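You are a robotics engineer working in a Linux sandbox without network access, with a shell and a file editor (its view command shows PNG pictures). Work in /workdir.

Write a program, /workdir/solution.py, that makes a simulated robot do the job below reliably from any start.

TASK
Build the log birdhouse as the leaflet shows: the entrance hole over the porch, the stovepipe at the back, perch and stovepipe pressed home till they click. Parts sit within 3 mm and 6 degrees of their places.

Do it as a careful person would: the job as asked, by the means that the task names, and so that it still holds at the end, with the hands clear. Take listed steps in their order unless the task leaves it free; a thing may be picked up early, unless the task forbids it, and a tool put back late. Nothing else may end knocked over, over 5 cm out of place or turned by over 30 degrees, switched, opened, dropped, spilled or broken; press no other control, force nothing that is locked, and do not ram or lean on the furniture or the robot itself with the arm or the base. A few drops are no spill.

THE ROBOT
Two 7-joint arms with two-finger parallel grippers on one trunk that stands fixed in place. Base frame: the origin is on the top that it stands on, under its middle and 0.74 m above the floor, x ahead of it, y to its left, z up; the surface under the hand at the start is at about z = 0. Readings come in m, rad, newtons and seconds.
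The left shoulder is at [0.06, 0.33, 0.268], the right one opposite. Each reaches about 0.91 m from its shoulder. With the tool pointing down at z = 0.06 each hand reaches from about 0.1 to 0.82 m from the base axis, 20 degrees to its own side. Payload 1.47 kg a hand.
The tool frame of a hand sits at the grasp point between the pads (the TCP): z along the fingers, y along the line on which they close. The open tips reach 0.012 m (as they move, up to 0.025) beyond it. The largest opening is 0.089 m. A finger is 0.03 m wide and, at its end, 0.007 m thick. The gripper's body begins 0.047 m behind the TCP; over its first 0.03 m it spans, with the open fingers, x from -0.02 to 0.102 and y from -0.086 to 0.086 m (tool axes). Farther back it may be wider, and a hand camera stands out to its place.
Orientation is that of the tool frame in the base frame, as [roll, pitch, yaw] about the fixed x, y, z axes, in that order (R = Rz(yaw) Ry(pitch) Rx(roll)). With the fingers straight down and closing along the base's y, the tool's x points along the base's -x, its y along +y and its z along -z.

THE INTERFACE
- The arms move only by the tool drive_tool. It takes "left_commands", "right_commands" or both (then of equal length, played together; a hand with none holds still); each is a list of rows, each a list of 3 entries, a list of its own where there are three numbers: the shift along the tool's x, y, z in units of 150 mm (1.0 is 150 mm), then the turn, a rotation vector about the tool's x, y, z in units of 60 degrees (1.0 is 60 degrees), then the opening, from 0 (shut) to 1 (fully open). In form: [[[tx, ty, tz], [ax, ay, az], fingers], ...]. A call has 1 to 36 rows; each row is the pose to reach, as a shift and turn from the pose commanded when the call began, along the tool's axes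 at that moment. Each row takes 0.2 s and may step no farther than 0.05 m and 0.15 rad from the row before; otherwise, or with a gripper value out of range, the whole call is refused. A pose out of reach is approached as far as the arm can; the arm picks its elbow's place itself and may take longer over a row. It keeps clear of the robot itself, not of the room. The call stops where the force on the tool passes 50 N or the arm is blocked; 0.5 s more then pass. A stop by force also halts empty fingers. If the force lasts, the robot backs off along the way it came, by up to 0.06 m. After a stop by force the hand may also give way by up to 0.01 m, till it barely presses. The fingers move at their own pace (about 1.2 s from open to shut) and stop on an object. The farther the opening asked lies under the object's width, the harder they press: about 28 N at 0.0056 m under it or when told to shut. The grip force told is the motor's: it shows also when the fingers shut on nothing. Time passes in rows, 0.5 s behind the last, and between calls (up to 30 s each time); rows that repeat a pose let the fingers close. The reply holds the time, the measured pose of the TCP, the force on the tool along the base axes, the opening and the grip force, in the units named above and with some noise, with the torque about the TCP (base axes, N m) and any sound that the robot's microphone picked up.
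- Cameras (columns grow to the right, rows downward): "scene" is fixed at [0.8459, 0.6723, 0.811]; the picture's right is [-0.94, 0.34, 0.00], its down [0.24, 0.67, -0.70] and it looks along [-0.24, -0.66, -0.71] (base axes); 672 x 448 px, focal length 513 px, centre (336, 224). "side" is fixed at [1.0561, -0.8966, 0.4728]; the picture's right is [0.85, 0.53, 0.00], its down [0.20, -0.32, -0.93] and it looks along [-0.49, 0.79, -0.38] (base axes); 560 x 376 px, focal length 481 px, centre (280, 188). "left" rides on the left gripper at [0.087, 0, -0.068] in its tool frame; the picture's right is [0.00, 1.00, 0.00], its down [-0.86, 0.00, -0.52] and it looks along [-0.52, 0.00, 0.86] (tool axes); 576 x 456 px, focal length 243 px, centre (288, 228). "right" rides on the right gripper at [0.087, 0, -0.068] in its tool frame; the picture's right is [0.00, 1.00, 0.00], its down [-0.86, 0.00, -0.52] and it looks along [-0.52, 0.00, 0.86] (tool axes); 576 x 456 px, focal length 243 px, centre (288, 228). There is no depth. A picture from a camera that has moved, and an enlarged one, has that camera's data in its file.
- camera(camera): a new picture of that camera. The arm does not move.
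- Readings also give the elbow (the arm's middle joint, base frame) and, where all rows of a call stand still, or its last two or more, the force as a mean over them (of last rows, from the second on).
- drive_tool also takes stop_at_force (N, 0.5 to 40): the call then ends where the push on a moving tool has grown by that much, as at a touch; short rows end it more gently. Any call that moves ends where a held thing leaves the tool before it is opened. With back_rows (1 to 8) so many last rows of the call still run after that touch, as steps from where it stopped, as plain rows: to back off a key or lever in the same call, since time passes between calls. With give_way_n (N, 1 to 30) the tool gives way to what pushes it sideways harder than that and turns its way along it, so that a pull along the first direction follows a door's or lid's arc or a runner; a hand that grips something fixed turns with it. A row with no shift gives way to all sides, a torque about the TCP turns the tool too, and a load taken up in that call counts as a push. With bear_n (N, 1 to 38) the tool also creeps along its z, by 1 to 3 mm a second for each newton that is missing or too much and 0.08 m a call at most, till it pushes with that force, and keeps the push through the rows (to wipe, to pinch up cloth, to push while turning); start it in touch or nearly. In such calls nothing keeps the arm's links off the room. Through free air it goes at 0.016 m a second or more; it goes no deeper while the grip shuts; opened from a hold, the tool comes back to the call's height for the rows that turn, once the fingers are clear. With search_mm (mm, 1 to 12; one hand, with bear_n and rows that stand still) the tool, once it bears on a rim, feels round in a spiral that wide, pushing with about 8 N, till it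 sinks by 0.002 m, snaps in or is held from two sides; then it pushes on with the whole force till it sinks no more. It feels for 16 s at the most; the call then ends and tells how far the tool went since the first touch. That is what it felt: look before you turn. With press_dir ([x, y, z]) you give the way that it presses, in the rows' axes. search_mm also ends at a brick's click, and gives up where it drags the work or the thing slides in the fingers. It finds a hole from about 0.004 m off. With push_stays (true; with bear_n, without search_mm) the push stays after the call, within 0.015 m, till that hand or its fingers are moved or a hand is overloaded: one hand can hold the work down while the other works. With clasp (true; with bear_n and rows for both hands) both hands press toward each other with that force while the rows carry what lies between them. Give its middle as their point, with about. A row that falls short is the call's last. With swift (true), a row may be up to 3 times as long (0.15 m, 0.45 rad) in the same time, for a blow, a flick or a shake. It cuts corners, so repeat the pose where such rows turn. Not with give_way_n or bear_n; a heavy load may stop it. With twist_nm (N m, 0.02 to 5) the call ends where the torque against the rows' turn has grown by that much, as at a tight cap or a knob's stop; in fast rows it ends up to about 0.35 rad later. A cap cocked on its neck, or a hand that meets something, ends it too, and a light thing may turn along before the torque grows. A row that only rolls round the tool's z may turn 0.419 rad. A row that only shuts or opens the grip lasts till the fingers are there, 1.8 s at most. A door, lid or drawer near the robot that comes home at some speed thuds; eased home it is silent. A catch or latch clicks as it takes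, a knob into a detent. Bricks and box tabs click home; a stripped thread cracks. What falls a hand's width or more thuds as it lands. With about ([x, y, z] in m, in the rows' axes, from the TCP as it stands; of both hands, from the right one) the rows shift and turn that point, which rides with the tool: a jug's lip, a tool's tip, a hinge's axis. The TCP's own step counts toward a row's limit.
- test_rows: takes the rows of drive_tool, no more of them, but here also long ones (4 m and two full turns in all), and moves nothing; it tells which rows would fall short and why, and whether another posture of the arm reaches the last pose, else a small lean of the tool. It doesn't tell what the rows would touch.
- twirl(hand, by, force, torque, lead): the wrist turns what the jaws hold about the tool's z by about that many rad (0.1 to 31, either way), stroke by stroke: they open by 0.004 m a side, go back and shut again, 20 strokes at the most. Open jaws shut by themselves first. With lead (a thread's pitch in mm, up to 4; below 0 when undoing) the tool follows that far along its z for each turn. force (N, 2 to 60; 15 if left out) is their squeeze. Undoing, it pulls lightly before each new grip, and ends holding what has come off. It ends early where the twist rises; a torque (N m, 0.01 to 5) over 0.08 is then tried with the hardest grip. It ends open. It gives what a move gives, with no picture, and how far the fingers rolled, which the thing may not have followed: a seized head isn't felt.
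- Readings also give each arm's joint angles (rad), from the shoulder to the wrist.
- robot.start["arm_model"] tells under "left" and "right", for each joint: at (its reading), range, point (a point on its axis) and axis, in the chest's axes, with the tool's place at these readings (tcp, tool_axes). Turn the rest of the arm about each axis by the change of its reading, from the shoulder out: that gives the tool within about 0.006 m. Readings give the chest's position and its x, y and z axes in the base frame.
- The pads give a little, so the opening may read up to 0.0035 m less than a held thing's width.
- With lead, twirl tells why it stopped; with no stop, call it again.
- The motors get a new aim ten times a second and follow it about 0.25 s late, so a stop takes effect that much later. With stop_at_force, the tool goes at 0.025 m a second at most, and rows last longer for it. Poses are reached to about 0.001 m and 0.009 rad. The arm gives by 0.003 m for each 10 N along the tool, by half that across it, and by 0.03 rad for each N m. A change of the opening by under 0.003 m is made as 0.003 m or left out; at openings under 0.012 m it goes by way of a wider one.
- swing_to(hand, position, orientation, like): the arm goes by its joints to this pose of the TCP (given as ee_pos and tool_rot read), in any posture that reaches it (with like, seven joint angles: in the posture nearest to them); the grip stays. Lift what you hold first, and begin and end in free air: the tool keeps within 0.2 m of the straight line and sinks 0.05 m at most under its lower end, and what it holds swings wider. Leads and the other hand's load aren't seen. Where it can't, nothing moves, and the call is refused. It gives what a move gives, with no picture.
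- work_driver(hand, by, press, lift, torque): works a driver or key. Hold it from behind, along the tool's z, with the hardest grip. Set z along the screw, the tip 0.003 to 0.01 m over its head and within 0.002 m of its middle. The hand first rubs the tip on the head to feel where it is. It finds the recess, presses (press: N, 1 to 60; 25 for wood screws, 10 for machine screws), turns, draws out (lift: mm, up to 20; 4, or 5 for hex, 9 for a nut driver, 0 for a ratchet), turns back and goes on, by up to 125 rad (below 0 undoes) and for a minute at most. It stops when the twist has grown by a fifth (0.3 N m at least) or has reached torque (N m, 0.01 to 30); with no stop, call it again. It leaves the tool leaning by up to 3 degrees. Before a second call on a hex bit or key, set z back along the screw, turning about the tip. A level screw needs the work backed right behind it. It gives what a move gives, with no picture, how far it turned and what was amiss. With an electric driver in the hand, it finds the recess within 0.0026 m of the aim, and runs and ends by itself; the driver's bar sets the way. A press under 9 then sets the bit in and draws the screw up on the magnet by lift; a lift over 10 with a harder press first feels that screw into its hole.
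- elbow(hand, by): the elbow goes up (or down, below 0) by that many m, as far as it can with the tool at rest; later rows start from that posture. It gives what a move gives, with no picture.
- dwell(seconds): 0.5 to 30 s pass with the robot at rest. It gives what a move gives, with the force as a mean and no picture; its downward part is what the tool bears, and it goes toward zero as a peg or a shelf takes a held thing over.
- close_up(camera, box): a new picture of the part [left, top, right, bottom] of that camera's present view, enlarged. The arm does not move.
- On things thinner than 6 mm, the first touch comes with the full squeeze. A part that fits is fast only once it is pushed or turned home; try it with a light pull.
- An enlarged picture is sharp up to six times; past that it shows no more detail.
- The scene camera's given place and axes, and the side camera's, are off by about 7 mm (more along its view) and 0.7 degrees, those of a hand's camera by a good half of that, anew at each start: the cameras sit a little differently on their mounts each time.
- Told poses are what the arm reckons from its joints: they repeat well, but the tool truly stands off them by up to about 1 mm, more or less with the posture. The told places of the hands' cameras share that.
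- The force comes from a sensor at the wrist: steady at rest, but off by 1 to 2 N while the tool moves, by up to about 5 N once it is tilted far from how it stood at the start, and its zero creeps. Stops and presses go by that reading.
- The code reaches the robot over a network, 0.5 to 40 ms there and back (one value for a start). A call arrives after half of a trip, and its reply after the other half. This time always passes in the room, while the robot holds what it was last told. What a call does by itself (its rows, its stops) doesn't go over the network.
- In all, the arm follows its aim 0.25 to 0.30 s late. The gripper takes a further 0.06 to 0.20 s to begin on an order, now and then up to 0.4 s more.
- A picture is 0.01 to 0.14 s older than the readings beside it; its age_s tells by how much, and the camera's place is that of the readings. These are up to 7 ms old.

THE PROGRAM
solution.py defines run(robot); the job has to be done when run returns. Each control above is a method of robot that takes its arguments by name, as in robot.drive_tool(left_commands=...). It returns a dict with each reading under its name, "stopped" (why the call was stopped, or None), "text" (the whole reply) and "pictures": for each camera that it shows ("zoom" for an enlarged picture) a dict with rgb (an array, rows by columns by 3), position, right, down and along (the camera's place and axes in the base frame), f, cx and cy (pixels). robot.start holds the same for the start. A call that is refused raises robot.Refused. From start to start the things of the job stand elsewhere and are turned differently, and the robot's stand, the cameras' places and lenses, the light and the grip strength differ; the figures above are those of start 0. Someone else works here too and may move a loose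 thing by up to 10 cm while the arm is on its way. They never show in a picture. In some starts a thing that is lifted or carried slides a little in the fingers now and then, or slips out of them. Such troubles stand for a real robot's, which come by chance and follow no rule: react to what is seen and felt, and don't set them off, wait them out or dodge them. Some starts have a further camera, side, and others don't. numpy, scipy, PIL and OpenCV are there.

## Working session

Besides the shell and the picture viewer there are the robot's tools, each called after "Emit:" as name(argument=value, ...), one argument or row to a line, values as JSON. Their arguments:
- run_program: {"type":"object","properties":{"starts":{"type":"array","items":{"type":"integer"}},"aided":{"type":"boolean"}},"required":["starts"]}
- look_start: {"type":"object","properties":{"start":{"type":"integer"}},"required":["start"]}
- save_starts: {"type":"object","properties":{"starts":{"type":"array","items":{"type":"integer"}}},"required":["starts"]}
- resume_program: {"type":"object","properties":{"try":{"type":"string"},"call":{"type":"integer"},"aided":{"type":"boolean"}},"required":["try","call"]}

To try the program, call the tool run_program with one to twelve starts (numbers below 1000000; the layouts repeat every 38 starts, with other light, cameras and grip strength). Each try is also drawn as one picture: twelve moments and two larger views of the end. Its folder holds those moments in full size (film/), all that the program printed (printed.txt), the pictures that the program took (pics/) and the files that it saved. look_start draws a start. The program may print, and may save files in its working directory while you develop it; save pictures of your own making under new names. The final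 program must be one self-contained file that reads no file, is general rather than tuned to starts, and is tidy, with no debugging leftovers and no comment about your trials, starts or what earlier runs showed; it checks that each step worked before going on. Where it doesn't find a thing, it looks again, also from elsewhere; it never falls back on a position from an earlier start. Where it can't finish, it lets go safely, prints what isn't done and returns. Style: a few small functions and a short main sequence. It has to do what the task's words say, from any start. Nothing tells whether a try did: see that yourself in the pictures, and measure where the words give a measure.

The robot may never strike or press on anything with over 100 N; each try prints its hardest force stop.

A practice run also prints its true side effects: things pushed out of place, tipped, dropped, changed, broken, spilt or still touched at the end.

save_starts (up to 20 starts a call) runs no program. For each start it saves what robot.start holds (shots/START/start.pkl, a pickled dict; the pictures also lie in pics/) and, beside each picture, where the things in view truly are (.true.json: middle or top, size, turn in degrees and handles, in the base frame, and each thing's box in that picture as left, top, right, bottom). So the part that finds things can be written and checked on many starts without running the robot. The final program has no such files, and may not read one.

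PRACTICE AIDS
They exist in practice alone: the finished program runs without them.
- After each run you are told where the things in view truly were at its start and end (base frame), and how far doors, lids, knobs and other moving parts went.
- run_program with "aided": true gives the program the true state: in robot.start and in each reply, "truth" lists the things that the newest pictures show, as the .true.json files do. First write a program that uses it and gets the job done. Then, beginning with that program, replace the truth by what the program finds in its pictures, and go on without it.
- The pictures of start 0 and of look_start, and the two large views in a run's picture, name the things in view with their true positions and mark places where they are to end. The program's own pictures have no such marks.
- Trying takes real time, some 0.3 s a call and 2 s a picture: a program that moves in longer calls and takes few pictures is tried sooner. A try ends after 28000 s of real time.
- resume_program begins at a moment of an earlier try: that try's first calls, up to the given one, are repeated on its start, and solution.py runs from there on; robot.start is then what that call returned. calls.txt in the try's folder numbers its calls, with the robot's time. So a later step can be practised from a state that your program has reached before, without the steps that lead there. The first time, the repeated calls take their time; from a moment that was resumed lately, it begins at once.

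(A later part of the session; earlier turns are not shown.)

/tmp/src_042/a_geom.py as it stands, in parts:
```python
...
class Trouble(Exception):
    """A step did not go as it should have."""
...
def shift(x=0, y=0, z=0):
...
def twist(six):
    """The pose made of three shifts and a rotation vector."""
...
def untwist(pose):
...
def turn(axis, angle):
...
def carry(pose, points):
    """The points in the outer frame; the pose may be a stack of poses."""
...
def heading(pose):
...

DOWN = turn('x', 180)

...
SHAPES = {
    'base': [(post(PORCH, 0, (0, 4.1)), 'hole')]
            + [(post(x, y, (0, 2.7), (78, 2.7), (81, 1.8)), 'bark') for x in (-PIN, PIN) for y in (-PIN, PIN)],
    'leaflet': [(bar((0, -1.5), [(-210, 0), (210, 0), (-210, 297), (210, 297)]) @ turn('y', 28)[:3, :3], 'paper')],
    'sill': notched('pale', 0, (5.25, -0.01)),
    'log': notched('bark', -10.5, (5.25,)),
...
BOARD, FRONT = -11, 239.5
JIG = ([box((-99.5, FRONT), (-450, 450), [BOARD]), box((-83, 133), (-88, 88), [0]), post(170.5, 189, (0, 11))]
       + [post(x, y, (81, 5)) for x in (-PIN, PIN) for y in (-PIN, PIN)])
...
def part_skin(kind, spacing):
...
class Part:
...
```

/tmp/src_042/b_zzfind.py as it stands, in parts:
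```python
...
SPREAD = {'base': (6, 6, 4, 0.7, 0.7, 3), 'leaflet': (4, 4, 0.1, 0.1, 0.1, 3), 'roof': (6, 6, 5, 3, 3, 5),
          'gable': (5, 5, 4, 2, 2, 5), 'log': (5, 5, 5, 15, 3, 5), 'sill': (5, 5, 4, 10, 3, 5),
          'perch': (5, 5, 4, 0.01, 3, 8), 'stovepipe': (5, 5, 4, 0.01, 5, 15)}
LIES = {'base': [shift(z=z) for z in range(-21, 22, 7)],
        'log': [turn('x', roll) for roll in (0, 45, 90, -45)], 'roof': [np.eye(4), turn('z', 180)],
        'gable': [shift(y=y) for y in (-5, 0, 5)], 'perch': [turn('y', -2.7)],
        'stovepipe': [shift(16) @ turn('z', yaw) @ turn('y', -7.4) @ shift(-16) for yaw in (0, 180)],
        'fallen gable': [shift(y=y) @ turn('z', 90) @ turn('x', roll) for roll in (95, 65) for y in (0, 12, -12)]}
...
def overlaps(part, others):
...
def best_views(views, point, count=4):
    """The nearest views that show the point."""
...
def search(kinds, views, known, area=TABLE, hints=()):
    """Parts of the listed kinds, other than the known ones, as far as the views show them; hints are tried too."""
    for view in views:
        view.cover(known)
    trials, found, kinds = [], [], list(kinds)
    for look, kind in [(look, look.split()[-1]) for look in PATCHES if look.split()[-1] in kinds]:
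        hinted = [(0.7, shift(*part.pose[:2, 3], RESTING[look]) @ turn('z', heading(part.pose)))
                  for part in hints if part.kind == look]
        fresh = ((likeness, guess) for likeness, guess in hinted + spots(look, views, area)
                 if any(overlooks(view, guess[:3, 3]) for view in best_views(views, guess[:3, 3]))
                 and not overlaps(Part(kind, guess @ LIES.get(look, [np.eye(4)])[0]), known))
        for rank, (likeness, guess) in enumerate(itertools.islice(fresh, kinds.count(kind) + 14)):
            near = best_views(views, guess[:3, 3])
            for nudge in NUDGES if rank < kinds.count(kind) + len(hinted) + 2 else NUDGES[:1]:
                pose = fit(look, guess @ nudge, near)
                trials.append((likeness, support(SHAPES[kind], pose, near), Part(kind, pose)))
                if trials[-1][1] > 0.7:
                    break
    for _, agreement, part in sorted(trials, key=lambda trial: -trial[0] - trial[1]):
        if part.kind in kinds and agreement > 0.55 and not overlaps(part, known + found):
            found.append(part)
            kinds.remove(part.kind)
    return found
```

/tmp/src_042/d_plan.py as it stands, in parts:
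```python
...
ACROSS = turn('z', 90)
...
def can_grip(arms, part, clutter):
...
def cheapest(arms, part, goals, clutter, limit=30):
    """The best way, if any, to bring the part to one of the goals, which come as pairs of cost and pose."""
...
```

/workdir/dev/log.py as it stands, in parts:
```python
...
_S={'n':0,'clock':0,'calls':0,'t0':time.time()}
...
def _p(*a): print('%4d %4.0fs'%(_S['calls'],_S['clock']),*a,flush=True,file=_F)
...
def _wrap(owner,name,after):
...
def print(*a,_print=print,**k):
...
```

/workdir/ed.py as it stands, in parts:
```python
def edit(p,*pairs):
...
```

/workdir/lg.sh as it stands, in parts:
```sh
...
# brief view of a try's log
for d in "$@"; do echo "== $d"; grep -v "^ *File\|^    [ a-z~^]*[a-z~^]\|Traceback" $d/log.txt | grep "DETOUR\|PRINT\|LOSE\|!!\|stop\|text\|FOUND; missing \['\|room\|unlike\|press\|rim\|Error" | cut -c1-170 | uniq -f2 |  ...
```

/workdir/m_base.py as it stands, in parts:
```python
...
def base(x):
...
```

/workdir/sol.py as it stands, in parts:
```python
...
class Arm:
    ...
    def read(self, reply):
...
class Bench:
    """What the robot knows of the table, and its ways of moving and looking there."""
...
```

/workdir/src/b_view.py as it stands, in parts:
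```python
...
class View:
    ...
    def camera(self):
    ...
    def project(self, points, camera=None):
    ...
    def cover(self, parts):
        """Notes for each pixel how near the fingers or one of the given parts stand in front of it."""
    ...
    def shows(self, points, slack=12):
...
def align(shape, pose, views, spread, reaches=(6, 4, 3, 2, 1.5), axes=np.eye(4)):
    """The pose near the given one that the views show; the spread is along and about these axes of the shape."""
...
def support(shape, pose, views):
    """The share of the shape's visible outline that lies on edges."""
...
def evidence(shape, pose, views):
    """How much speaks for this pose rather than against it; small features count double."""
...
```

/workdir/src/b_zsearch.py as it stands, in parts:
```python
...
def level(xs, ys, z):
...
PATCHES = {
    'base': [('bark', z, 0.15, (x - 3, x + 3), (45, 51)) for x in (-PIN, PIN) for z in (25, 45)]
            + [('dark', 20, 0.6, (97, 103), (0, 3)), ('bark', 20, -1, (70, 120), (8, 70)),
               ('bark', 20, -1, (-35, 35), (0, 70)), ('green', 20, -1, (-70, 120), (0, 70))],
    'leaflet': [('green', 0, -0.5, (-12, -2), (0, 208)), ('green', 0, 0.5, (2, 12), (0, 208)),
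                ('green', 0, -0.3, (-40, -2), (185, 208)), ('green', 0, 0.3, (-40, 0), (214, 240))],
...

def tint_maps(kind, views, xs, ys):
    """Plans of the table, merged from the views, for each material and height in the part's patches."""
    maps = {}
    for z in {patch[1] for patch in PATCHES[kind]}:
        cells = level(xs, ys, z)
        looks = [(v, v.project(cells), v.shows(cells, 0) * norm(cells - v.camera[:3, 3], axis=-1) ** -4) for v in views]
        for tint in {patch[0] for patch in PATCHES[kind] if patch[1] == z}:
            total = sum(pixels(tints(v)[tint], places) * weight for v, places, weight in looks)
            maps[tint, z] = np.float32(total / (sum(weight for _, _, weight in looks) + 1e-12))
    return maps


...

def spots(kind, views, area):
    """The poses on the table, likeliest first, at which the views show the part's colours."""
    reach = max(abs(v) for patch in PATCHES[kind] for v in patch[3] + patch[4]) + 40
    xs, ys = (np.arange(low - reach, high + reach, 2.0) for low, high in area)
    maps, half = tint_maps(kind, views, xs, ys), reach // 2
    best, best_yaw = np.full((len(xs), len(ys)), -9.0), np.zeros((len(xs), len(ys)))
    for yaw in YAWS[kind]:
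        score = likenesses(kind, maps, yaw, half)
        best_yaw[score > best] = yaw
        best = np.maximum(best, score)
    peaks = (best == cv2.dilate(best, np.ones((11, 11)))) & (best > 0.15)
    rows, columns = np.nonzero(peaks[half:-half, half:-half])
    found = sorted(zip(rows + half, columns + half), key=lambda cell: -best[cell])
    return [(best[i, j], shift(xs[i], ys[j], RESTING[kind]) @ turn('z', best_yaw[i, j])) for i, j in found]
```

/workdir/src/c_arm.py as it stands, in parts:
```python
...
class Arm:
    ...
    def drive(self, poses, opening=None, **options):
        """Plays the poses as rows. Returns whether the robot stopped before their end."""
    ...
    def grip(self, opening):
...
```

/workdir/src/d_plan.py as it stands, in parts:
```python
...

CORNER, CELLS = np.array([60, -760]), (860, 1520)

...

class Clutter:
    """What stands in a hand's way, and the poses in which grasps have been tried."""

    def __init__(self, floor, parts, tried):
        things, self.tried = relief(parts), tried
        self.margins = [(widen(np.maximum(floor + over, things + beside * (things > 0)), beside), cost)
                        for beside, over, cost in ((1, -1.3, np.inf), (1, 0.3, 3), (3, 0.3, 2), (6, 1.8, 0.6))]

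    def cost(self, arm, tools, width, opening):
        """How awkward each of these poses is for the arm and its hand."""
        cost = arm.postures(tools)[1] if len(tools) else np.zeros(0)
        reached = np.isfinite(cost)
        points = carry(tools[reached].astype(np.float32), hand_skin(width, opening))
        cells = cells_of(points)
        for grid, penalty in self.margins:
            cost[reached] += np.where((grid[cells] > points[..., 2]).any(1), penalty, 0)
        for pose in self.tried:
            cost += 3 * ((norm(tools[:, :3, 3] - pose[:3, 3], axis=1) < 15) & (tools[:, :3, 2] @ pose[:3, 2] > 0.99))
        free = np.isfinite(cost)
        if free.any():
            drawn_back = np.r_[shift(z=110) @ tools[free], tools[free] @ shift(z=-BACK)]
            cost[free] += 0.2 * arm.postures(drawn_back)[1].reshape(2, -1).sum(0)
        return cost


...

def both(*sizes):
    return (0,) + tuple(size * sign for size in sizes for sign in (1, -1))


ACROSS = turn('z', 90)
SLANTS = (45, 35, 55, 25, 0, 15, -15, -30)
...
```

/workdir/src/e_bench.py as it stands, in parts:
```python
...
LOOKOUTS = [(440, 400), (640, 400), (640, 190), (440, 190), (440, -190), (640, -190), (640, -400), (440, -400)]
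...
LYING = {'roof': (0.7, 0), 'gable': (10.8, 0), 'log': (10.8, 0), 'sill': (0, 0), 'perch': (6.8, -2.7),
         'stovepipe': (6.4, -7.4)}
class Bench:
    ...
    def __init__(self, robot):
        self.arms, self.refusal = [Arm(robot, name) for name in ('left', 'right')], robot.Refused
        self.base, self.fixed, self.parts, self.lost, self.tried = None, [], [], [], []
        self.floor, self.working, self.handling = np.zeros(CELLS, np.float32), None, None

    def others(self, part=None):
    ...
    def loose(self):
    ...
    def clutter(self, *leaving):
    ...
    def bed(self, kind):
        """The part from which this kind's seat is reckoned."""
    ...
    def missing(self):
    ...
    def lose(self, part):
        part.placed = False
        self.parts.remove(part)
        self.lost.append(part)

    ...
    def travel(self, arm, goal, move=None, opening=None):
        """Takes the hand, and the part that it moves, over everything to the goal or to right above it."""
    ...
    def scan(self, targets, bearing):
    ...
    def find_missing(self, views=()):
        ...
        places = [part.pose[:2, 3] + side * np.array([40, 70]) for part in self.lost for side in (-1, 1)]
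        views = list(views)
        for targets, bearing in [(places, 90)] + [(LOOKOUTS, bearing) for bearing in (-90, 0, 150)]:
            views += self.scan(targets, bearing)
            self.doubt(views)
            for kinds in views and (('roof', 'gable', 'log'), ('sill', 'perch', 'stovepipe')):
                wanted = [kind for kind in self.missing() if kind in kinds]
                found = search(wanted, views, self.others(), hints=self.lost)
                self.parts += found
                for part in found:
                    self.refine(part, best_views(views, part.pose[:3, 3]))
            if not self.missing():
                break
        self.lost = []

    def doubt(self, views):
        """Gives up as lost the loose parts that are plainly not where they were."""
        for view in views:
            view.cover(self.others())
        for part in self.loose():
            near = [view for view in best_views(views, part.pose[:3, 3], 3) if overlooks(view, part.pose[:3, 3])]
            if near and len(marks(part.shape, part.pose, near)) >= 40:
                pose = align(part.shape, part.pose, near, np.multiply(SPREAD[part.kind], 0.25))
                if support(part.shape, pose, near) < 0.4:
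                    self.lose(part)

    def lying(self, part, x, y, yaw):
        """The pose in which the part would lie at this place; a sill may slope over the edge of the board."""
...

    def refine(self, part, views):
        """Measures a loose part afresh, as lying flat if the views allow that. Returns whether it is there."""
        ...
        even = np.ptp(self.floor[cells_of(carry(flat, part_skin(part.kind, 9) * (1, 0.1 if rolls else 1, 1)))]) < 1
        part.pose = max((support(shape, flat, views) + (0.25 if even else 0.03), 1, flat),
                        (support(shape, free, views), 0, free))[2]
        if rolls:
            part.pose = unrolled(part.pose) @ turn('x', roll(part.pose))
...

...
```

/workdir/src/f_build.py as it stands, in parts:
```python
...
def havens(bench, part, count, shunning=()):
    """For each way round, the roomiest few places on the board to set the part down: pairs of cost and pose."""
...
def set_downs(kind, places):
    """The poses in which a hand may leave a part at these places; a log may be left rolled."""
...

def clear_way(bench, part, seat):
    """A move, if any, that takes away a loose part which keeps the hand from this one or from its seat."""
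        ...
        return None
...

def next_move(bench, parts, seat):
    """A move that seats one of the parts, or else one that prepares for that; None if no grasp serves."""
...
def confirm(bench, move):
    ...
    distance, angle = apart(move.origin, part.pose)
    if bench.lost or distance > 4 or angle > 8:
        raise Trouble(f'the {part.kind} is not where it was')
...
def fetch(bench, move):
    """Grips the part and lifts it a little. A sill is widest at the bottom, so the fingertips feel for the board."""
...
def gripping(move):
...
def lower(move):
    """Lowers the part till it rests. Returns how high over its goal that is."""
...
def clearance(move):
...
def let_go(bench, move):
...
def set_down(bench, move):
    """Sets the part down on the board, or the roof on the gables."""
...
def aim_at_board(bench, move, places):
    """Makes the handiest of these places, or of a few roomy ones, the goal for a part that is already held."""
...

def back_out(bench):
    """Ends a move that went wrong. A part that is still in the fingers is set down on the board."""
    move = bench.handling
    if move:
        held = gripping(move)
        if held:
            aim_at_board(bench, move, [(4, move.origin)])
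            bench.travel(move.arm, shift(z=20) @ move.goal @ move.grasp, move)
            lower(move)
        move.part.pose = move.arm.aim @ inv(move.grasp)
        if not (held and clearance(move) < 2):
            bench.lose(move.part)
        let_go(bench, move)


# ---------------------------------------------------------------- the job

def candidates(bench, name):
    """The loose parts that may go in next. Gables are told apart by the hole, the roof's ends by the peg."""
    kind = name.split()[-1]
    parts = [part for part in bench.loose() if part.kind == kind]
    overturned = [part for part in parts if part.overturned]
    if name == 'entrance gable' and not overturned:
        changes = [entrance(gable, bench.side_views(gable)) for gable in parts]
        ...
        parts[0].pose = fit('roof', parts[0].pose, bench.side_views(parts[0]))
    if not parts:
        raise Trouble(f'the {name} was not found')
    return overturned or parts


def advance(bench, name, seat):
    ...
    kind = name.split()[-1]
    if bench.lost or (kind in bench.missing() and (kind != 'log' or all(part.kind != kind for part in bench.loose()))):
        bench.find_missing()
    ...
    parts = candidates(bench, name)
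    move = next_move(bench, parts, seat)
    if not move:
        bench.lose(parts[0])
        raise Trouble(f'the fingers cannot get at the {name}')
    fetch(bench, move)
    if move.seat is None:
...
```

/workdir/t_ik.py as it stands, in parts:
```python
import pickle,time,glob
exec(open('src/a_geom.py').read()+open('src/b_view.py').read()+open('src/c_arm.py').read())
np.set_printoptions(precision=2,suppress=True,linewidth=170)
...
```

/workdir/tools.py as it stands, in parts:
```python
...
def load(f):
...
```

```bash
cd /workdir; python3 - <<'EOF'
import json
d=json.load(open('shots/8/pics/000_scene.true.json'))
t=d['things'] if isinstance(d,dict) else d
if isinstance(d,dict): print({k:v for k,v in d.items() if k!='things'})
seen=set()
for x in t:
    if x['name'] not in seen: seen.add(x['name']);print(x)
EOF
cat t_f.py | head -50; cat build.py ed.py; tail -5 runs/043_start46/calls.txt
```

```text
{'time_s': 0.0}
{'name': 'split sill log', 'centre': [0.691, 0.02, 0.014], 'size': [0.14, 0.022, 0.01], 'yaw': 92.0, 'tilt': 0, 'foot_top_z': [0.009, 0.02], 'box': [375, 216, 410, 268]}
{'name': 'notched log', 'centre': [0.67, -0.15, 0.02], 'size': [0.14, 0.022, 0.021], 'yaw': 90.0, 'tilt': 0, 'foot_top_z': [0.009, 0.03], 'box': [323, 265, 368, 329]}
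{'name': 'entrance gable', 'centre': [0.465, 0.185, 0.049], 'size': [0.14, 0.022, 0.079], 'yaw': 180.0, 'tilt': 0, 'foot_top_z': [0.009, 0.088], 'box': [299, 136, 359, 176]}
{'name': 'plain gable', 'centre': [0.432, 0.26, 0.049], 'size': [0.14, 0.022, 0.079], 'yaw': 6.0, 'tilt': 0, 'foot_top_z': [0.009, 0.088], 'box': [302, 117, 360, 153]}
from dv import *
def offline(i):
    base,arms,V=calibrated(i)
    views=[v for k,vs in V.items() if k[1]!='calibz' for v in vs]
    class Rb: start=pickle.load(open(f'/workdir/shots/{i}/start.pkl','rb'));Refused=KeyError
    b=Bench(Rb);b.arms=list(arms.values());b.base=Part('base',base)
    leaflet=Part('leaflet',fit('leaflet',spots('leaflet',views,((220,380),(-150,150)))[0][1],views))
    b.floor,b.fixed=ground(b.base),[b.base,leaflet];b.scan=lambda *a:[]
    return b,views
if __name__=='__main__':
  for i in [int(a) for a in sys.argv[1:]] or STARTS:
    t=time.time();b,views=offline(i);b.find_missing(views)
    pickle.dump(dict(base=b.base.pose,fixed=[(p.kind,p.pose) for p in b.fixed],parts=[(p.kind,p.pose,p.placed) for p in b.parts],working=None,
            arms={x.name:(x.lens,x.offset,x.board_colour,x.aim,x.opening,x.gap) for x in b.arms},views=[]),open(f'v/state{i}.pkl','wb'))
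    print(i,'%.0fs'%(time.time()-t),b.missing(),[(p.kind[:2],*(p.pose[:3,3]-b.base.pose[:3,3]*(1,1,0)).round().astype(int).tolist(),round(np.degrees(np.arctan2(p.pose[1,0],p.pose[0,0])))) for p in b.parts if p.kind in PLUGS],[round(roll(p.pose)) for p in b.parts if p.kind in('log','sill')],flush=True)
import sys,glob
src=''.join(open(f).read() for f in sorted(glob.glob('/workdir/src/*.py')))
open('/workdir/sol.py','w').write(src)
for t in sys.argv[1:]: src+='\n'+open(f'/workdir/dev/{t}.py').read()
open('/workdir/solution.py','w').write(src)
def edit(p,*pairs):
    p='/workdir/'+p;s=open(p).read()
    for a,b in pairs:
        if isinstance(a,tuple): a=s[s.index(a[0]):s.index(a[1],s.index(a[0]))]
        assert s.count(a)==1,(p,a,s.count(a))
        s=s.replace(a,b)
    open(p,'w').write(s)
704 1090.0 s swing_to
705 1091.0 s drive_tool
706 1091.0 s camera
707 1101.2 s swing_to
708 1102.1 s drive_tool
```

```bash
cd /workdir; cp -r src /tmp/src_043; cat > /tmp/e.py <<'EOF'
from ed import edit
edit('src/d_plan.py',("""def both(*sizes):
    return (0,) + tuple(size * sign for size in sizes for sign in (1, -1))


ACROSS""","ACROSS"),
(("CORNER, CELLS =","class Clutter"),""))
edit('src/a_geom.py',("DOWN = turn('x', 180)","""def both(*sizes):
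    return (0,) + tuple(size * sign for size in sizes for sign in (1, -1))


DOWN = turn('x', 180)"""))
open('src/a_geom.py','a').write('''

# ---------------------------------------------------------------- maps of heights

CORNER, CELLS = np.array([60, -760]), (860, 1520)


def cells_of(points):
    return tuple(np.clip(points[..., k] - (CORNER[k] - 0.5), 0, CELLS[k] - 1).astype(np.int32) for k in (0, 1))


def widen(grid, radius):
    return cv2.dilate(grid, cv2.getStructuringElement(cv2.MORPH_ELLIPSE * (radius < 10), (2 * radius + 1,) * 2))


def relief(parts):
    """A map, in cells of 1 mm, of how high the parts reach."""
    grid = np.zeros(CELLS, np.float32)
    for points in (carry(part.pose, part_skin(part.kind, 1.5)) for part in parts):
        np.maximum.at(grid, cells_of(points), points[:, 2].astype(np.float32))
    return grid


def ground(base):
    grid = np.zeros(CELLS, np.float32)
    for corners in (carry(base.pose, corners) for corners in JIG):
        rim = cv2.convexHull(np.rint(corners[:, :2] - CORNER)[:, ::-1].astype(np.int32))
        cv2.fillConvexPoly(grid, rim, corners[:, 2].mean())
    return grid


def buried(kind, pose, heap):
    """Whether a part in this pose would cut through the things on a map."""
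    core = carry(pose, part_skin(kind, 2.5) * (1, 0.1, 1))
    return (heap[cells_of(core)] > core[:, 2] + 5).mean() > 0.03
''')
edit('src/b_zsearch.py',("def tint_maps(kind, views, xs, ys):","def tint_maps(kind, views, xs, ys, lift):"),
("""        cells = level(xs, ys, z)
        looks = [(v, v.project(cells), v.shows(cells, 0) * norm(cells - v.camera[:3, 3], axis=-1) ** -4) for v in views]
""","""        cells = level(xs, ys, z + lift)
        looks = [(v, v.project(cells), v.shows(cells, -1e3 * lift) * norm(cells - v.camera[:3, 3], axis=-1) ** -4)
                 for v in views]
""".replace("-1e3 * lift","-1e3")),
('''def spots(kind, views, area):
    """The poses on the table, likeliest first, at which the views show the part's colours."""''',
'''def spots(kind, views, area, lift=0):
    """The poses on the table or so high over it, likeliest first, at which the views show the part's colours."""'''),
("tint_maps(kind, views, xs, ys), reach","tint_maps(kind, views, xs, ys, lift), reach"),
("RESTING[kind]) @","RESTING[kind] + lift) @"))
edit('src/b_zzfind.py',("    trials, found, kinds = [], [], list(kinds)\n","    trials, found, kinds, heap = [], [], list(kinds), relief(known)\n"),
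("""        if part.kind in kinds and agreement > 0.55 and not overlaps(part, known + found):
            found.append(part)
            kinds.remove(part.kind)
    return found
""","""        if part.kind in kinds and agreement > 0.55 and not overlaps(part, known + found):
            if not buried(part.kind, part.pose, heap):
                found.append(part)
                kinds.remove(part.kind)
    return found


def tumbles(look):
    \"\"\"The ways in which a part may slope and roll when it rests on others.\"\"\"
    if look == 'sill':
        return [shift(z=5) @ turn('y', pitch) @ turn('x', angle) @ shift(z=-5)
                for pitch in both(12, 25) for angle in range(0, 360, 60)]
    return [turn('x' if look == 'fallen gable' else 'y', slope) @ lie
            for slope in both(12, 25) for lie in LIES.get(look, [np.eye(4)])]


def rummage(kind, views, known, middle):
    \"\"\"A part of this kind, if the views show one near the middle, that lies on the known ones or leans on them.\"\"\"
    for view in views:
        view.cover(known)
    area, heap, shape, trials = [(value - 140, value + 140) for value in middle[:2]], relief(known), SHAPES[kind], []
    spread = np.multiply(SPREAD[kind], (1, 1, 1.5, 2, 2, 1))
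    for look in [look for look in PATCHES if look.split()[-1] == kind]:
        guesses = [spot for lift in range(0, 100, 12) for spot in spots(look, views, area, lift)[:3]]
        for likeness, guess in sorted(guesses, key=lambda spot: -spot[0])[:10]:
            near = best_views(views, guess[:3, 3])
            for tumble in tumbles(look) if len(near) > 1 else []:
                pose = align(shape, guess @ tumble, near, spread, (8, 6, 4, 3, 2, 1.5))
                if not buried(kind, pose, heap) and support(shape, pose, near) > 0.55:
                    trials.append((evidence(shape, pose, near), Part(kind, pose)))
    return [max(trials, key=lambda trial: trial[0])[1]] if trials else []
"""))
edit('src/e_bench.py',
("self.floor, self.working, self.handling = np.zeros(CELLS, np.float32), None, None","self.floor, self.working, self.handling, self.searched = np.zeros(CELLS, np.float32), None, None, False"),
("""        part.placed = False
        self.parts.remove(part)""","""        part.placed = self.searched = False
        self.parts.remove(part)"""),
(("        views = list(views)\n","    def doubt"),"""        views = list(views)
        for targets, bearing in [(places, 90)] + [(LOOKOUTS, bearing) for bearing in (-90, 0, 150)]:
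            views += self.scan(targets, bearing)
            self.doubt(views)
            for kinds in views and (('roof', 'gable', 'log'), ('sill', 'perch', 'stovepipe')):
                wanted = [kind for kind in self.missing() if kind in kinds]
                self.take_note(search(wanted, views, self.others(), hints=self.lost), views)
            for part in self.lost if bearing == -90 else []:
                if part.kind in self.missing():
                    views += self.circle(part.pose[:3, 3])
                    self.take_note(rummage(part.kind, views, self.others(), part.pose[:3, 3]), views)
            if not self.missing():
                break
        self.lost, self.searched = [part for part in self.lost if part.kind in self.missing()], True

    def circle(self, place):
        \"\"\"Slanting pictures of a place from all round.\"\"\"
        views = [self.look((*place[:2], 30), 270, [bearing + k for k in both(20)], 62) for bearing in range(0, 360, 90)]
        return [view for view in views if view]

    def take_note(self, found, views):
        self.parts += found
        for part in found:
            self.refine(part, best_views(views, part.pose[:3, 3]))

"""),
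("""        part.pose = max((support(shape, flat, views) + (0.25 if even else 0.03), 1, flat),
                        (support(shape, free, views), 0, free))[2]
""","""        lead = -1 if buried(part.kind, flat, relief(self.others(part))) else 0.25 if even else 0.03
        part.pose = flat if support(shape, flat, views) + lead >= support(shape, free, views) else free
"""),
("    def refine(self","""    def raised(self, part):
        \"\"\"Whether the part rests on others.\"\"\"
        return part.pose[2, 3] > self.bed('base').pose[2, 3] + BOARD + LYING[part.kind][0] + 8

    def refine(self""".replace("self.bed('base')","self.base")))
edit('src/f_build.py',
(("def clear_way","def next_move"),'''def neighbours(bench, spot, part):
    """The loose parts near the spot, other than this one, nearest first."""
    distances = {other: norm(carry(other.pose, part_skin(other.kind, 9))[:, :2] - spot[:2, 3], axis=1).min()
                 for other in bench.loose() if other is not part}
    return sorted((other for other in distances if distances[other] < 110), key=distances.get)


def take_away(bench, parts, shunning):
    """A move, if any, that takes one of the parts, the first if it can, far from the shunned poses."""
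    for part in parts:
        places = havens(bench, part, 1, shunning)[:6]
        move = places and cheapest(bench.arms, part, set_downs(part.kind, places), bench.clutter(part))
        if move:
            return move
    return None


def clear_way(bench, part, seat):
    """A move, if any, that takes away a loose part which keeps the hand from this one or from its seat."""
    stuck = not can_grip(bench.arms, part, bench.clutter(part))
    near = neighbours(bench, part.pose if stuck else seat, part)
    if stuck and not can_grip(bench.arms, part, bench.clutter(part, *near)):
        return None
    near.sort(key=lambda other: stuck and not can_grip(bench.arms, part, bench.clutter(part, other)))
    return take_away(bench, near, (part.pose, seat))


'''),
("    if bench.lost or distance > 4","    if part not in bench.parts or distance > 4"),
(("def back_out","# ---------------------------------------------------------------- the job"),'''def back_out(bench):
    """Ends a move that went wrong. A part that is still in the fingers is set down on the board.

    One that slipped out right over its seat may well have fallen into it, and is returned to be checked.
    """
    move = bench.handling
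    if not move:
        return None
    part, held = move.part, gripping(move)
    if held:
        aim_at_board(bench, move, [(4, move.origin)])
        bench.travel(move.arm, shift(z=20) @ move.goal @ move.grasp, move)
        lower(move)
    part.pose = move.arm.aim @ inv(move.grasp)
    if not held and move.seat is not None and norm(part.pose[:2, 3] - move.seat[:2, 3]) < 8:
        part.pose, part.placed = move.seat, True
    elif not (held and clearance(move) < 2):
        bench.lose(part)
    let_go(bench, move)
    return part if part.placed else None


'''),
("""    if not parts:
        raise Trouble(f'the {name} was not found')
    return overturned or parts
""","""    return overturned or [part for part in parts if bench.raised(part)] or parts


def uncover(bench, kind, parts, seat):
    \"\"\"Takes away the nearest thing that may hide or prop a part which can't be found or gripped.\"\"\"
    for part in (parts or [part for part in bench.lost if part.kind == kind])[:1]:
        move = take_away(bench, neighbours(bench, part.pose, part), (part.pose, seat))
        if move:
            fetch(bench, move)
            set_down(bench, move)
    if parts:
        bench.lose(parts[0])
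"""),
("    if bench.lost or (kind in bench.missing()","    if not bench.searched or (kind in bench.missing()"),
("""    move = next_move(bench, parts, seat)
    if not move:
        bench.lose(parts[0])
        raise Trouble(f'the fingers cannot get at the {name}')
""","""    move = parts and next_move(bench, parts, seat)
    if not move:
        uncover(bench, kind, parts, seat)
        raise Trouble(f'the fingers cannot get at the {name}' if parts else f'the {name} was not found')
"""),
("""            back_out(bench)
            part = part if""","""            part = back_out(bench) or part
            part = part if"""))
EOF
python3 /tmp/e.py 2>&1 || PYTHONPATH=. python3 /tmp/e.py; grep -n "heights" src/*.py dev/log.py; python3 build.py; sed -n 1,8p src/d_plan.py; git status 2>/dev/null | head -1
```

```text
src/a_geom.py:105:    """A length of round log, sawn flat at two heights."""
src/a_geom.py:203:# ---------------------------------------------------------------- maps of heights


# ---------------------------------------------------------------- planning grasps

class Clutter:
    """What stands in a hand's way, and the poses in which grasps have been tried."""

    def __init__(self, floor, parts, tried):
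```

```bash
cd /workdir; grep -c "maps of heights" src/a_geom.py; cat > dev/drop.py <<'EOF'
# practice only: lets parts fall on purpose to exercise the recovery
import zlib
_D={'rng':None,'count':Counter(),'truth':{},'shots':[]}
RATE={'perch':.7,'sill':.45,'log':.22,'gable':.45,'roof':.3,'stovepipe':.7}
_travel=Bench.travel
def _trav(b,arm,goal,move=None,opening=None):
    if _D['rng'] is None: _D['rng']=np.random.default_rng(zlib.crc32(b.base.pose.tobytes()))
    rng=_D['rng']
    if move and move.seat is not None and b.handling is move and not getattr(move,'rolled',0):
        move.rolled=1;k=move.part.kind;key=(k,move.seat[:3,3].round().tobytes())
        if rng.random()<RATE[k] and not _D['count'][key]:
            _D['count'][key]+=1
            d=goal[:3,3]-arm.aim[:3,3];L=norm(d[:2])
            f=1-rng.uniform(0,min(1,130/L)) if rng.random()<.55 else rng.uniform(.15,1)
            f=max(0,f-12/L)
            mid=arm.aim@twist(untwist(inv(arm.aim)@goal)*f);mid[2,3]=max(goal[2,3],arm.aim[2,3]+60)
            _travel(b,arm,mid,move)
            u=np.r_[d[:2]/L,0]
            arm.drive([shift(*u*s)@arm.aim for s in(6,12,18)]+[shift(*u*18)@arm.aim]*4,arm.gap+22);arm.grip(0)
            _p('INJECT',k,(arm.aim@inv(move.grasp))[:3,3],'f %.2f'%f)
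            raise Trouble('injected')
    return _travel(b,arm,goal,move,opening)
Bench.travel=_trav
_read=Arm.read
def _rd(arm,reply):
    _read(arm,reply)
Arm.read=_rd
_pic0=Arm.picture
def _pict(arm):
    cam=arm.robot.camera
    class R:
        def __getattr__(s,k): return getattr(rob,k)
        def camera(s,**kw):
            r=cam(**kw)
            for t in r.get('truth') or []: _D['truth'][t['name'],tuple(t['centre'])]=t
            return r
    rob=arm.robot;arm.robot=R()
    try: v=_pic0(arm)
    finally: arm.robot=rob
    _D['shots'].append(v);_D['shots']=_D['shots'][-60:];return v
Arm.picture=_pict
def _centre(p): 
    s=part_skin(p.kind,9);return carry(p.pose,((s.max(0)+s.min(0))/2)[None])[0]
_fm0=Bench.find_missing
def _fmiss(b,views=()):
    if len(views): return _fm0(b,views)
    _D['truth'],_D['shots']={},[]
    state=dict(base=b.base.pose,fixed=[(p.kind,p.pose) for p in b.fixed],parts=[(p.kind,p.pose,p.placed) for p in b.parts],working=None,
            arms={x.name:(x.lens,x.offset,x.board_colour,x.aim,x.opening,x.gap) for x in b.arms},views=[],lost=[(p.kind,p.pose) for p in b.lost])
    n=_S['calls'];old=list(b.parts)
    _fm0(b)
    T=list(_D['truth'].values())
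    odd=[t for t in T if min([norm(_centre(p)-np.multiply(t['centre'],1000)) for p in old if p in b.parts and p.kind in t['name']]+[99])>4]
    state.update(truth=odd,found=[(p.kind,p.pose) for p in b.parts if p not in old],shots=[(v.arm.name,v.told,v.gap,v.focus,v.centre,cv2.imencode('.png',v.rgb.astype(np.uint8))[1]) for v in _D['shots']])
    pickle.dump(state,open('case%04d.pkl'%n,'wb'))
    _p('CASE',n,'views',len(_D['shots']),'truth',[(t['name'][-9:],*(np.multiply(t['centre'],1000)).round().astype(int).tolist(),t['yaw'],t['tilt']) for t in odd],
       'found',[(p.kind,*_centre(p).round().astype(int).tolist(),round(heading(p.pose)),round(np.degrees(np.arccos(np.clip(p.pose[2,2],-1,1))))) for p in b.parts if p not in old])
Bench.find_missing=_fmiss
def _rum(pre,r,kind,views,known,middle):
    if pre is not None: _p('RUMMAGE',kind,middle,[p.pose[:3,3] for p in r])
_wrap(_G,'rummage',_rum)
EOF
sed -i 's/DETOUR\\|PRINT/DETOUR\\|INJECT\\|CASE\\|RUMMAGE\\|PRINT/; s/cut -c1-170/cut -c1-${W:-170}/' lg.sh
python3 build.py log drop; python3 t_f.py 0 4 9 2>&1 | cut -c1-250; awk 'length>120' src/*.py
```

```text
1
0 63s [] [('pe', 28, 247, 16, -108), ('st', 196, 180, 15, 102)] [0, 0, 0, 0, 0, 0, 0, 0, 0, 0, 0, -3, 18, 0]
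4 54s [] [('pe', 143, 192, 16, 119), ('st', 115, 394, 15, -16)] [0, 0, 0, 0, 0, 0, 0, 0, 0, 0, 0, 0, 0, 13]
9 55s [] [('pe', 83, 341, 16, -15), ('st', 159, 404, 15, -61)] [0, 0, 0, 0, 0, 0, 0, 0, 0, 0, 0, 0, 13, 0]
    if not bench.searched or (kind in bench.missing() and (kind != 'log' or all(part.kind != kind for part in bench.loose()))):
```

```bash
cd /workdir; python3 - <<'EOF'
from ed import edit
edit('src/f_build.py',("""    if not bench.searched or (kind in bench.missing() and (kind != 'log' or all(part.kind != kind for part in bench.loose()))):
""","""    spare = kind == 'log' and any(part.kind == kind for part in bench.loose())
    if not bench.searched or (kind in bench.missing() and not spare):
"""))
EOF
python3 build.py log drop; python3 -c "
import ast;ast.parse(open('solution.py').read())"; python3 -m pyflakes sol.py 2>&1 | head
```

```text
python3.13: No module named pyflakes
```

Emit:
run_program(
  starts=[43,44,47,48],
  aided=true,
)

```text
start 43: the program ran to its end; ended at 0 s after 0 calls; force stops 0; side effects: none; picture: runs/044_start43/film.png
truly, at the start (base frame, m): split sill log middle [0.686, 0.05, 0.014], turned 90.0 degrees; split sill log middle [0.634, 0.05, 0.014], turned 90.0 degrees; notched log middle [0.683, -0.114, 0.02], turned -93.0 degrees; notched log middle [0.677, -0.309, 0.02], turned -100.0 degrees; notched log middle [0.616, -0.15, 0.02], turned 90.0 degrees; notched log middle [0.609, -0.377, 0.02], turned -79.0 degrees; notched log middle [0.562, -0.15, 0.02], turned 90.0 degrees; notched log middle [0.562, -0.32, 0.02], turned 90.0 degrees; notched log middle [0.508, -0.15, 0.02], turned 90.0 degrees; notched log middle [0.508, -0.32, 0.02], turned 90.0 degrees; notched log middle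 [0.454, -0.15, 0.02], turned 90.0 degrees; notched log middle [0.454, -0.32, 0.02], turned 90.0 degrees; notched log middle [0.4, -0.15, 0.02], turned 90.0 degrees; notched log middle [0.371, -0.349, 0.02], turned -49.0 degrees; entrance gable middle [0.492, 0.246, 0.049], turned -151.0 degrees; plain gable middle [0.641, 0.279, 0.049], turned -151.0 degrees
truly, at the end (base frame, m): split sill log middle [0.686, 0.05, 0.014], turned 90.0 degrees; split sill log middle [0.634, 0.05, 0.014], turned 90.0 degrees; notched log middle [0.683, -0.114, 0.02], turned -93.0 degrees; notched log middle [0.677, -0.309, 0.02], turned -100.0 degrees; notched log middle [0.616, -0.15, 0.02], turned 90.0 degrees; notched log middle [0.609, -0.377, 0.02], turned -79.0 degrees; notched log middle [0.562, -0.15, 0.02], turned 90.0 degrees; notched log middle [0.562, -0.32, 0.02], turned 90.0 degrees; notched log middle [0.508, -0.15, 0.02], turned 90.0 degrees; notched log middle [0.508, -0.32, 0.02], turned 90.0 degrees; notched log middle [0.454, -0.15, 0.02], turned 90.0 degrees; notched log middle [0.454, -0.32, 0.02], turned 90.0 degrees; notched log middle [0.4, -0.15, 0.02], turned 90.0 degrees; notched log middle [0.371, -0.349, 0.02], turned -49.0 degrees; entrance gable middle [0.492, 0.246, 0.049], turned -151.0 degrees; plain gable middle [0.641, 0.279, 0.049], turned -151.0 degrees
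                              ^^^^^^^^^^^
AttributeError: 'NoneType' object has no attribute 'pose'

END real 0 leant 0

start 44: the program ran to its end; ended at 0 s after 0 calls; force stops 0; side effects: none; picture: runs/044_start44/film.png
truly, at the start (base frame, m): split sill log middle [0.686, -0.05, 0.014], turned 90.0 degrees; split sill log middle [0.634, -0.05, 0.014], turned 90.0 degrees; notched log middle [0.701, -0.255, 0.02], turned -114.0 degrees; notched log middle [0.674, -0.505, 0.019], turned 70.0 degrees; notched log middle [0.616, -0.25, 0.02], turned 90.0 degrees; notched log middle [0.616, -0.42, 0.02], turned 90.0 degrees; notched log middle [0.562, -0.25, 0.02], turned 90.0 degrees; notched log middle [0.562, -0.42, 0.02], turned 90.0 degrees; notched log middle [0.508, -0.25, 0.02], turned 90.0 degrees; notched log middle [0.508, -0.42, 0.02], turned 90.0 degrees; notched log middle [0.454, -0.25, 0.02], turned 90.0 degrees; notched log middle [0.454, -0.42, 0.02], turned 90.0 degrees; notched log middle [0.4, -0.25, 0.02], turned 90.0 degrees; notched log middle [0.4, -0.42, 0.02], turned 90.0 degrees; entrance gable middle [0.465, 0.085, 0.049], turned -180.0 degrees; plain gable middle [0.413, 0.186, 0.049], turned -178.0 degrees
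truly, at the end (base frame, m): split sill log middle [0.686, -0.05, 0.014], turned 90.0 degrees; split sill log middle [0.634, -0.05, 0.014], turned 90.0 degrees; notched log middle [0.701, -0.255, 0.02], turned -114.0 degrees; notched log middle [0.674, -0.505, 0.019], turned 70.0 degrees; notched log middle [0.616, -0.25, 0.02], turned 90.0 degrees; notched log middle [0.616, -0.42, 0.02], turned 90.0 degrees; notched log middle [0.562, -0.25, 0.02], turned 90.0 degrees; notched log middle [0.562, -0.42, 0.02], turned 90.0 degrees; notched log middle [0.508, -0.25, 0.02], turned 90.0 degrees; notched log middle [0.508, -0.42, 0.02], turned 90.0 degrees; notched log middle [0.454, -0.25, 0.02], turned 90.0 degrees; notched log middle [0.454, -0.42, 0.02], turned 90.0 degrees; notched log middle [0.4, -0.25, 0.02], turned 90.0 degrees; notched log middle [0.4, -0.42, 0.02], turned 90.0 degrees; entrance gable middle [0.465, 0.085, 0.049], turned -180.0 degrees; plain gable middle [0.413, 0.186, 0.049], turned -178.0 degrees
                              ^^^^^^^^^^^
AttributeError: 'NoneType' object has no attribute 'pose'

END real 0 leant 0

start 47: the program ran to its end; ended at 0 s after 0 calls; force stops 0; side effects: none; picture: runs/044_start47/film.png
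truly, at the start (base frame, m): split sill log middle [0.716, 0.053, 0.012], turned 77.0 degrees; split sill log middle [0.634, -0.05, 0.014], turned 90.0 degrees; notched log middle [0.67, -0.25, 0.02], turned 90.0 degrees; notched log middle [0.67, -0.42, 0.02], turned 90.0 degrees; notched log middle [0.616, -0.25, 0.02], turned 90.0 degrees; notched log middle [0.616, -0.42, 0.02], turned 90.0 degrees; notched log middle [0.562, -0.25, 0.02], turned 90.0 degrees; notched log middle [0.562, -0.42, 0.02], turned 90.0 degrees; notched log middle [0.508, -0.25, 0.02], turned 90.0 degrees; notched log middle [0.508, -0.42, 0.02], turned 90.0 degrees; notched log middle [0.454, -0.25, 0.02], turned 90.0 degrees; notched log middle [0.454, -0.42, 0.02], turned 90.0 degrees; notched log middle [0.4, -0.25, 0.02], turned 90.0 degrees; notched log middle [0.4, -0.42, 0.02], turned 90.0 degrees; entrance gable middle [0.594, 0.113, 0.049], turned 95.0 degrees; plain gable middle [0.418, 0.176, 0.049], turned -178.0 degrees
truly, at the end (base frame, m): split sill log middle [0.716, 0.053, 0.012], turned 77.0 degrees; split sill log middle [0.634, -0.05, 0.014], turned 90.0 degrees; notched log middle [0.67, -0.25, 0.02], turned 90.0 degrees; notched log middle [0.67, -0.42, 0.02], turned 90.0 degrees; notched log middle [0.616, -0.25, 0.02], turned 90.0 degrees; notched log middle [0.616, -0.42, 0.02], turned 90.0 degrees; notched log middle [0.562, -0.25, 0.02], turned 90.0 degrees; notched log middle [0.562, -0.42, 0.02], turned 90.0 degrees; notched log middle [0.508, -0.25, 0.02], turned 90.0 degrees; notched log middle [0.508, -0.42, 0.02], turned 90.0 degrees; notched log middle [0.454, -0.25, 0.02], turned 90.0 degrees; notched log middle [0.454, -0.42, 0.02],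 turned 90.0 degrees; notched log middle [0.4, -0.25, 0.02], turned 90.0 degrees; notched log middle [0.4, -0.42, 0.02], turned 90.0 degrees; entrance gable middle [0.594, 0.113, 0.049], turned 95.0 degrees; plain gable middle [0.418, 0.176, 0.049], turned -178.0 degrees
                              ^^^^^^^^^^^
AttributeError: 'NoneType' object has no attribute 'pose'

END real 0 leant 0

start 48: the program ran to its end; ended at 0 s after 0 calls; force stops 0; side effects: none; picture: runs/044_start48/film.png
truly, at the start (base frame, m): split sill log middle [0.686, -0.05, 0.014], turned 90.0 degrees; split sill log middle [0.634, -0.05, 0.014], turned 90.0 degrees; notched log middle [0.696, -0.22, 0.02], turned 130.0 degrees; notched log middle [0.694, -0.481, 0.02], turned -113.0 degrees; notched log middle [0.616, -0.25, 0.02], turned 90.0 degrees; notched log middle [0.616, -0.42, 0.02], turned 90.0 degrees; notched log middle [0.56, -0.224, 0.02], turned -90.0 degrees; notched log middle [0.562, -0.42, 0.02], turned 90.0 degrees; notched log middle [0.508, -0.25, 0.02], turned 90.0 degrees; notched log middle [0.508, -0.42, 0.02], turned 90.0 degrees; notched log middle [0.454, -0.25, 0.02], turned 90.0 degrees; notched log middle [0.454, -0.42, 0.02], turned 90.0 degrees; notched log middle [0.4, -0.25, 0.02], turned 90.0 degrees; notched log middle [0.371, -0.404, 0.02], turned -138.0 degrees; entrance gable middle [0.553, 0.112, 0.049], turned -112.0 degrees; plain gable middle [0.402, 0.147, 0.049], turned 163.0 degrees
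truly, at the end (base frame, m): split sill log middle [0.686, -0.05, 0.014], turned 90.0 degrees; split sill log middle [0.634, -0.05, 0.014], turned 90.0 degrees; notched log middle [0.696, -0.22, 0.02], turned 130.0 degrees; notched log middle [0.694, -0.481, 0.02], turned -113.0 degrees; notched log middle [0.616, -0.25, 0.02], turned 90.0 degrees; notched log middle [0.616, -0.42, 0.02], turned 90.0 degrees; notched log middle [0.56, -0.224, 0.02], turned -90.0 degrees; notched log middle [0.562, -0.42, 0.02], turned 90.0 degrees; notched log middle [0.508, -0.25, 0.02], turned 90.0 degrees; notched log middle [0.508, -0.42, 0.02], turned 90.0 degrees; notched log middle [0.454, -0.25, 0.02], turned 90.0 degrees; notched log middle [0.454, -0.42, 0.02], turned 90.0 degrees; notched log middle [0.4, -0.25, 0.02], turned 90.0 degrees; notched log middle [0.371, -0.404, 0.02], turned -138.0 degrees; entrance gable middle [0.553, 0.112, 0.049], turned -112.0 degrees; plain gable middle [0.402, 0.147, 0.049], turned 163.0 degrees
                              ^^^^^^^^^^^
AttributeError: 'NoneType' object has no attribute 'pose'

END real 0 leant 0
```

```bash
cd /workdir; python3 - <<'EOF'
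from ed import edit
edit('dev/drop.py',("    if _D['rng'] is None: _D","    if move and _D['rng'] is None: _D"),
("""_read=Arm.read
def _rd(arm,reply):
    _read(arm,reply)
Arm.read=_rd
""",""),("import zlib\n","import zlib\nopen('/workdir/dev/drop.py').read()\n"))
EOF
python3 build.py log drop
```

```text
(no output)
```

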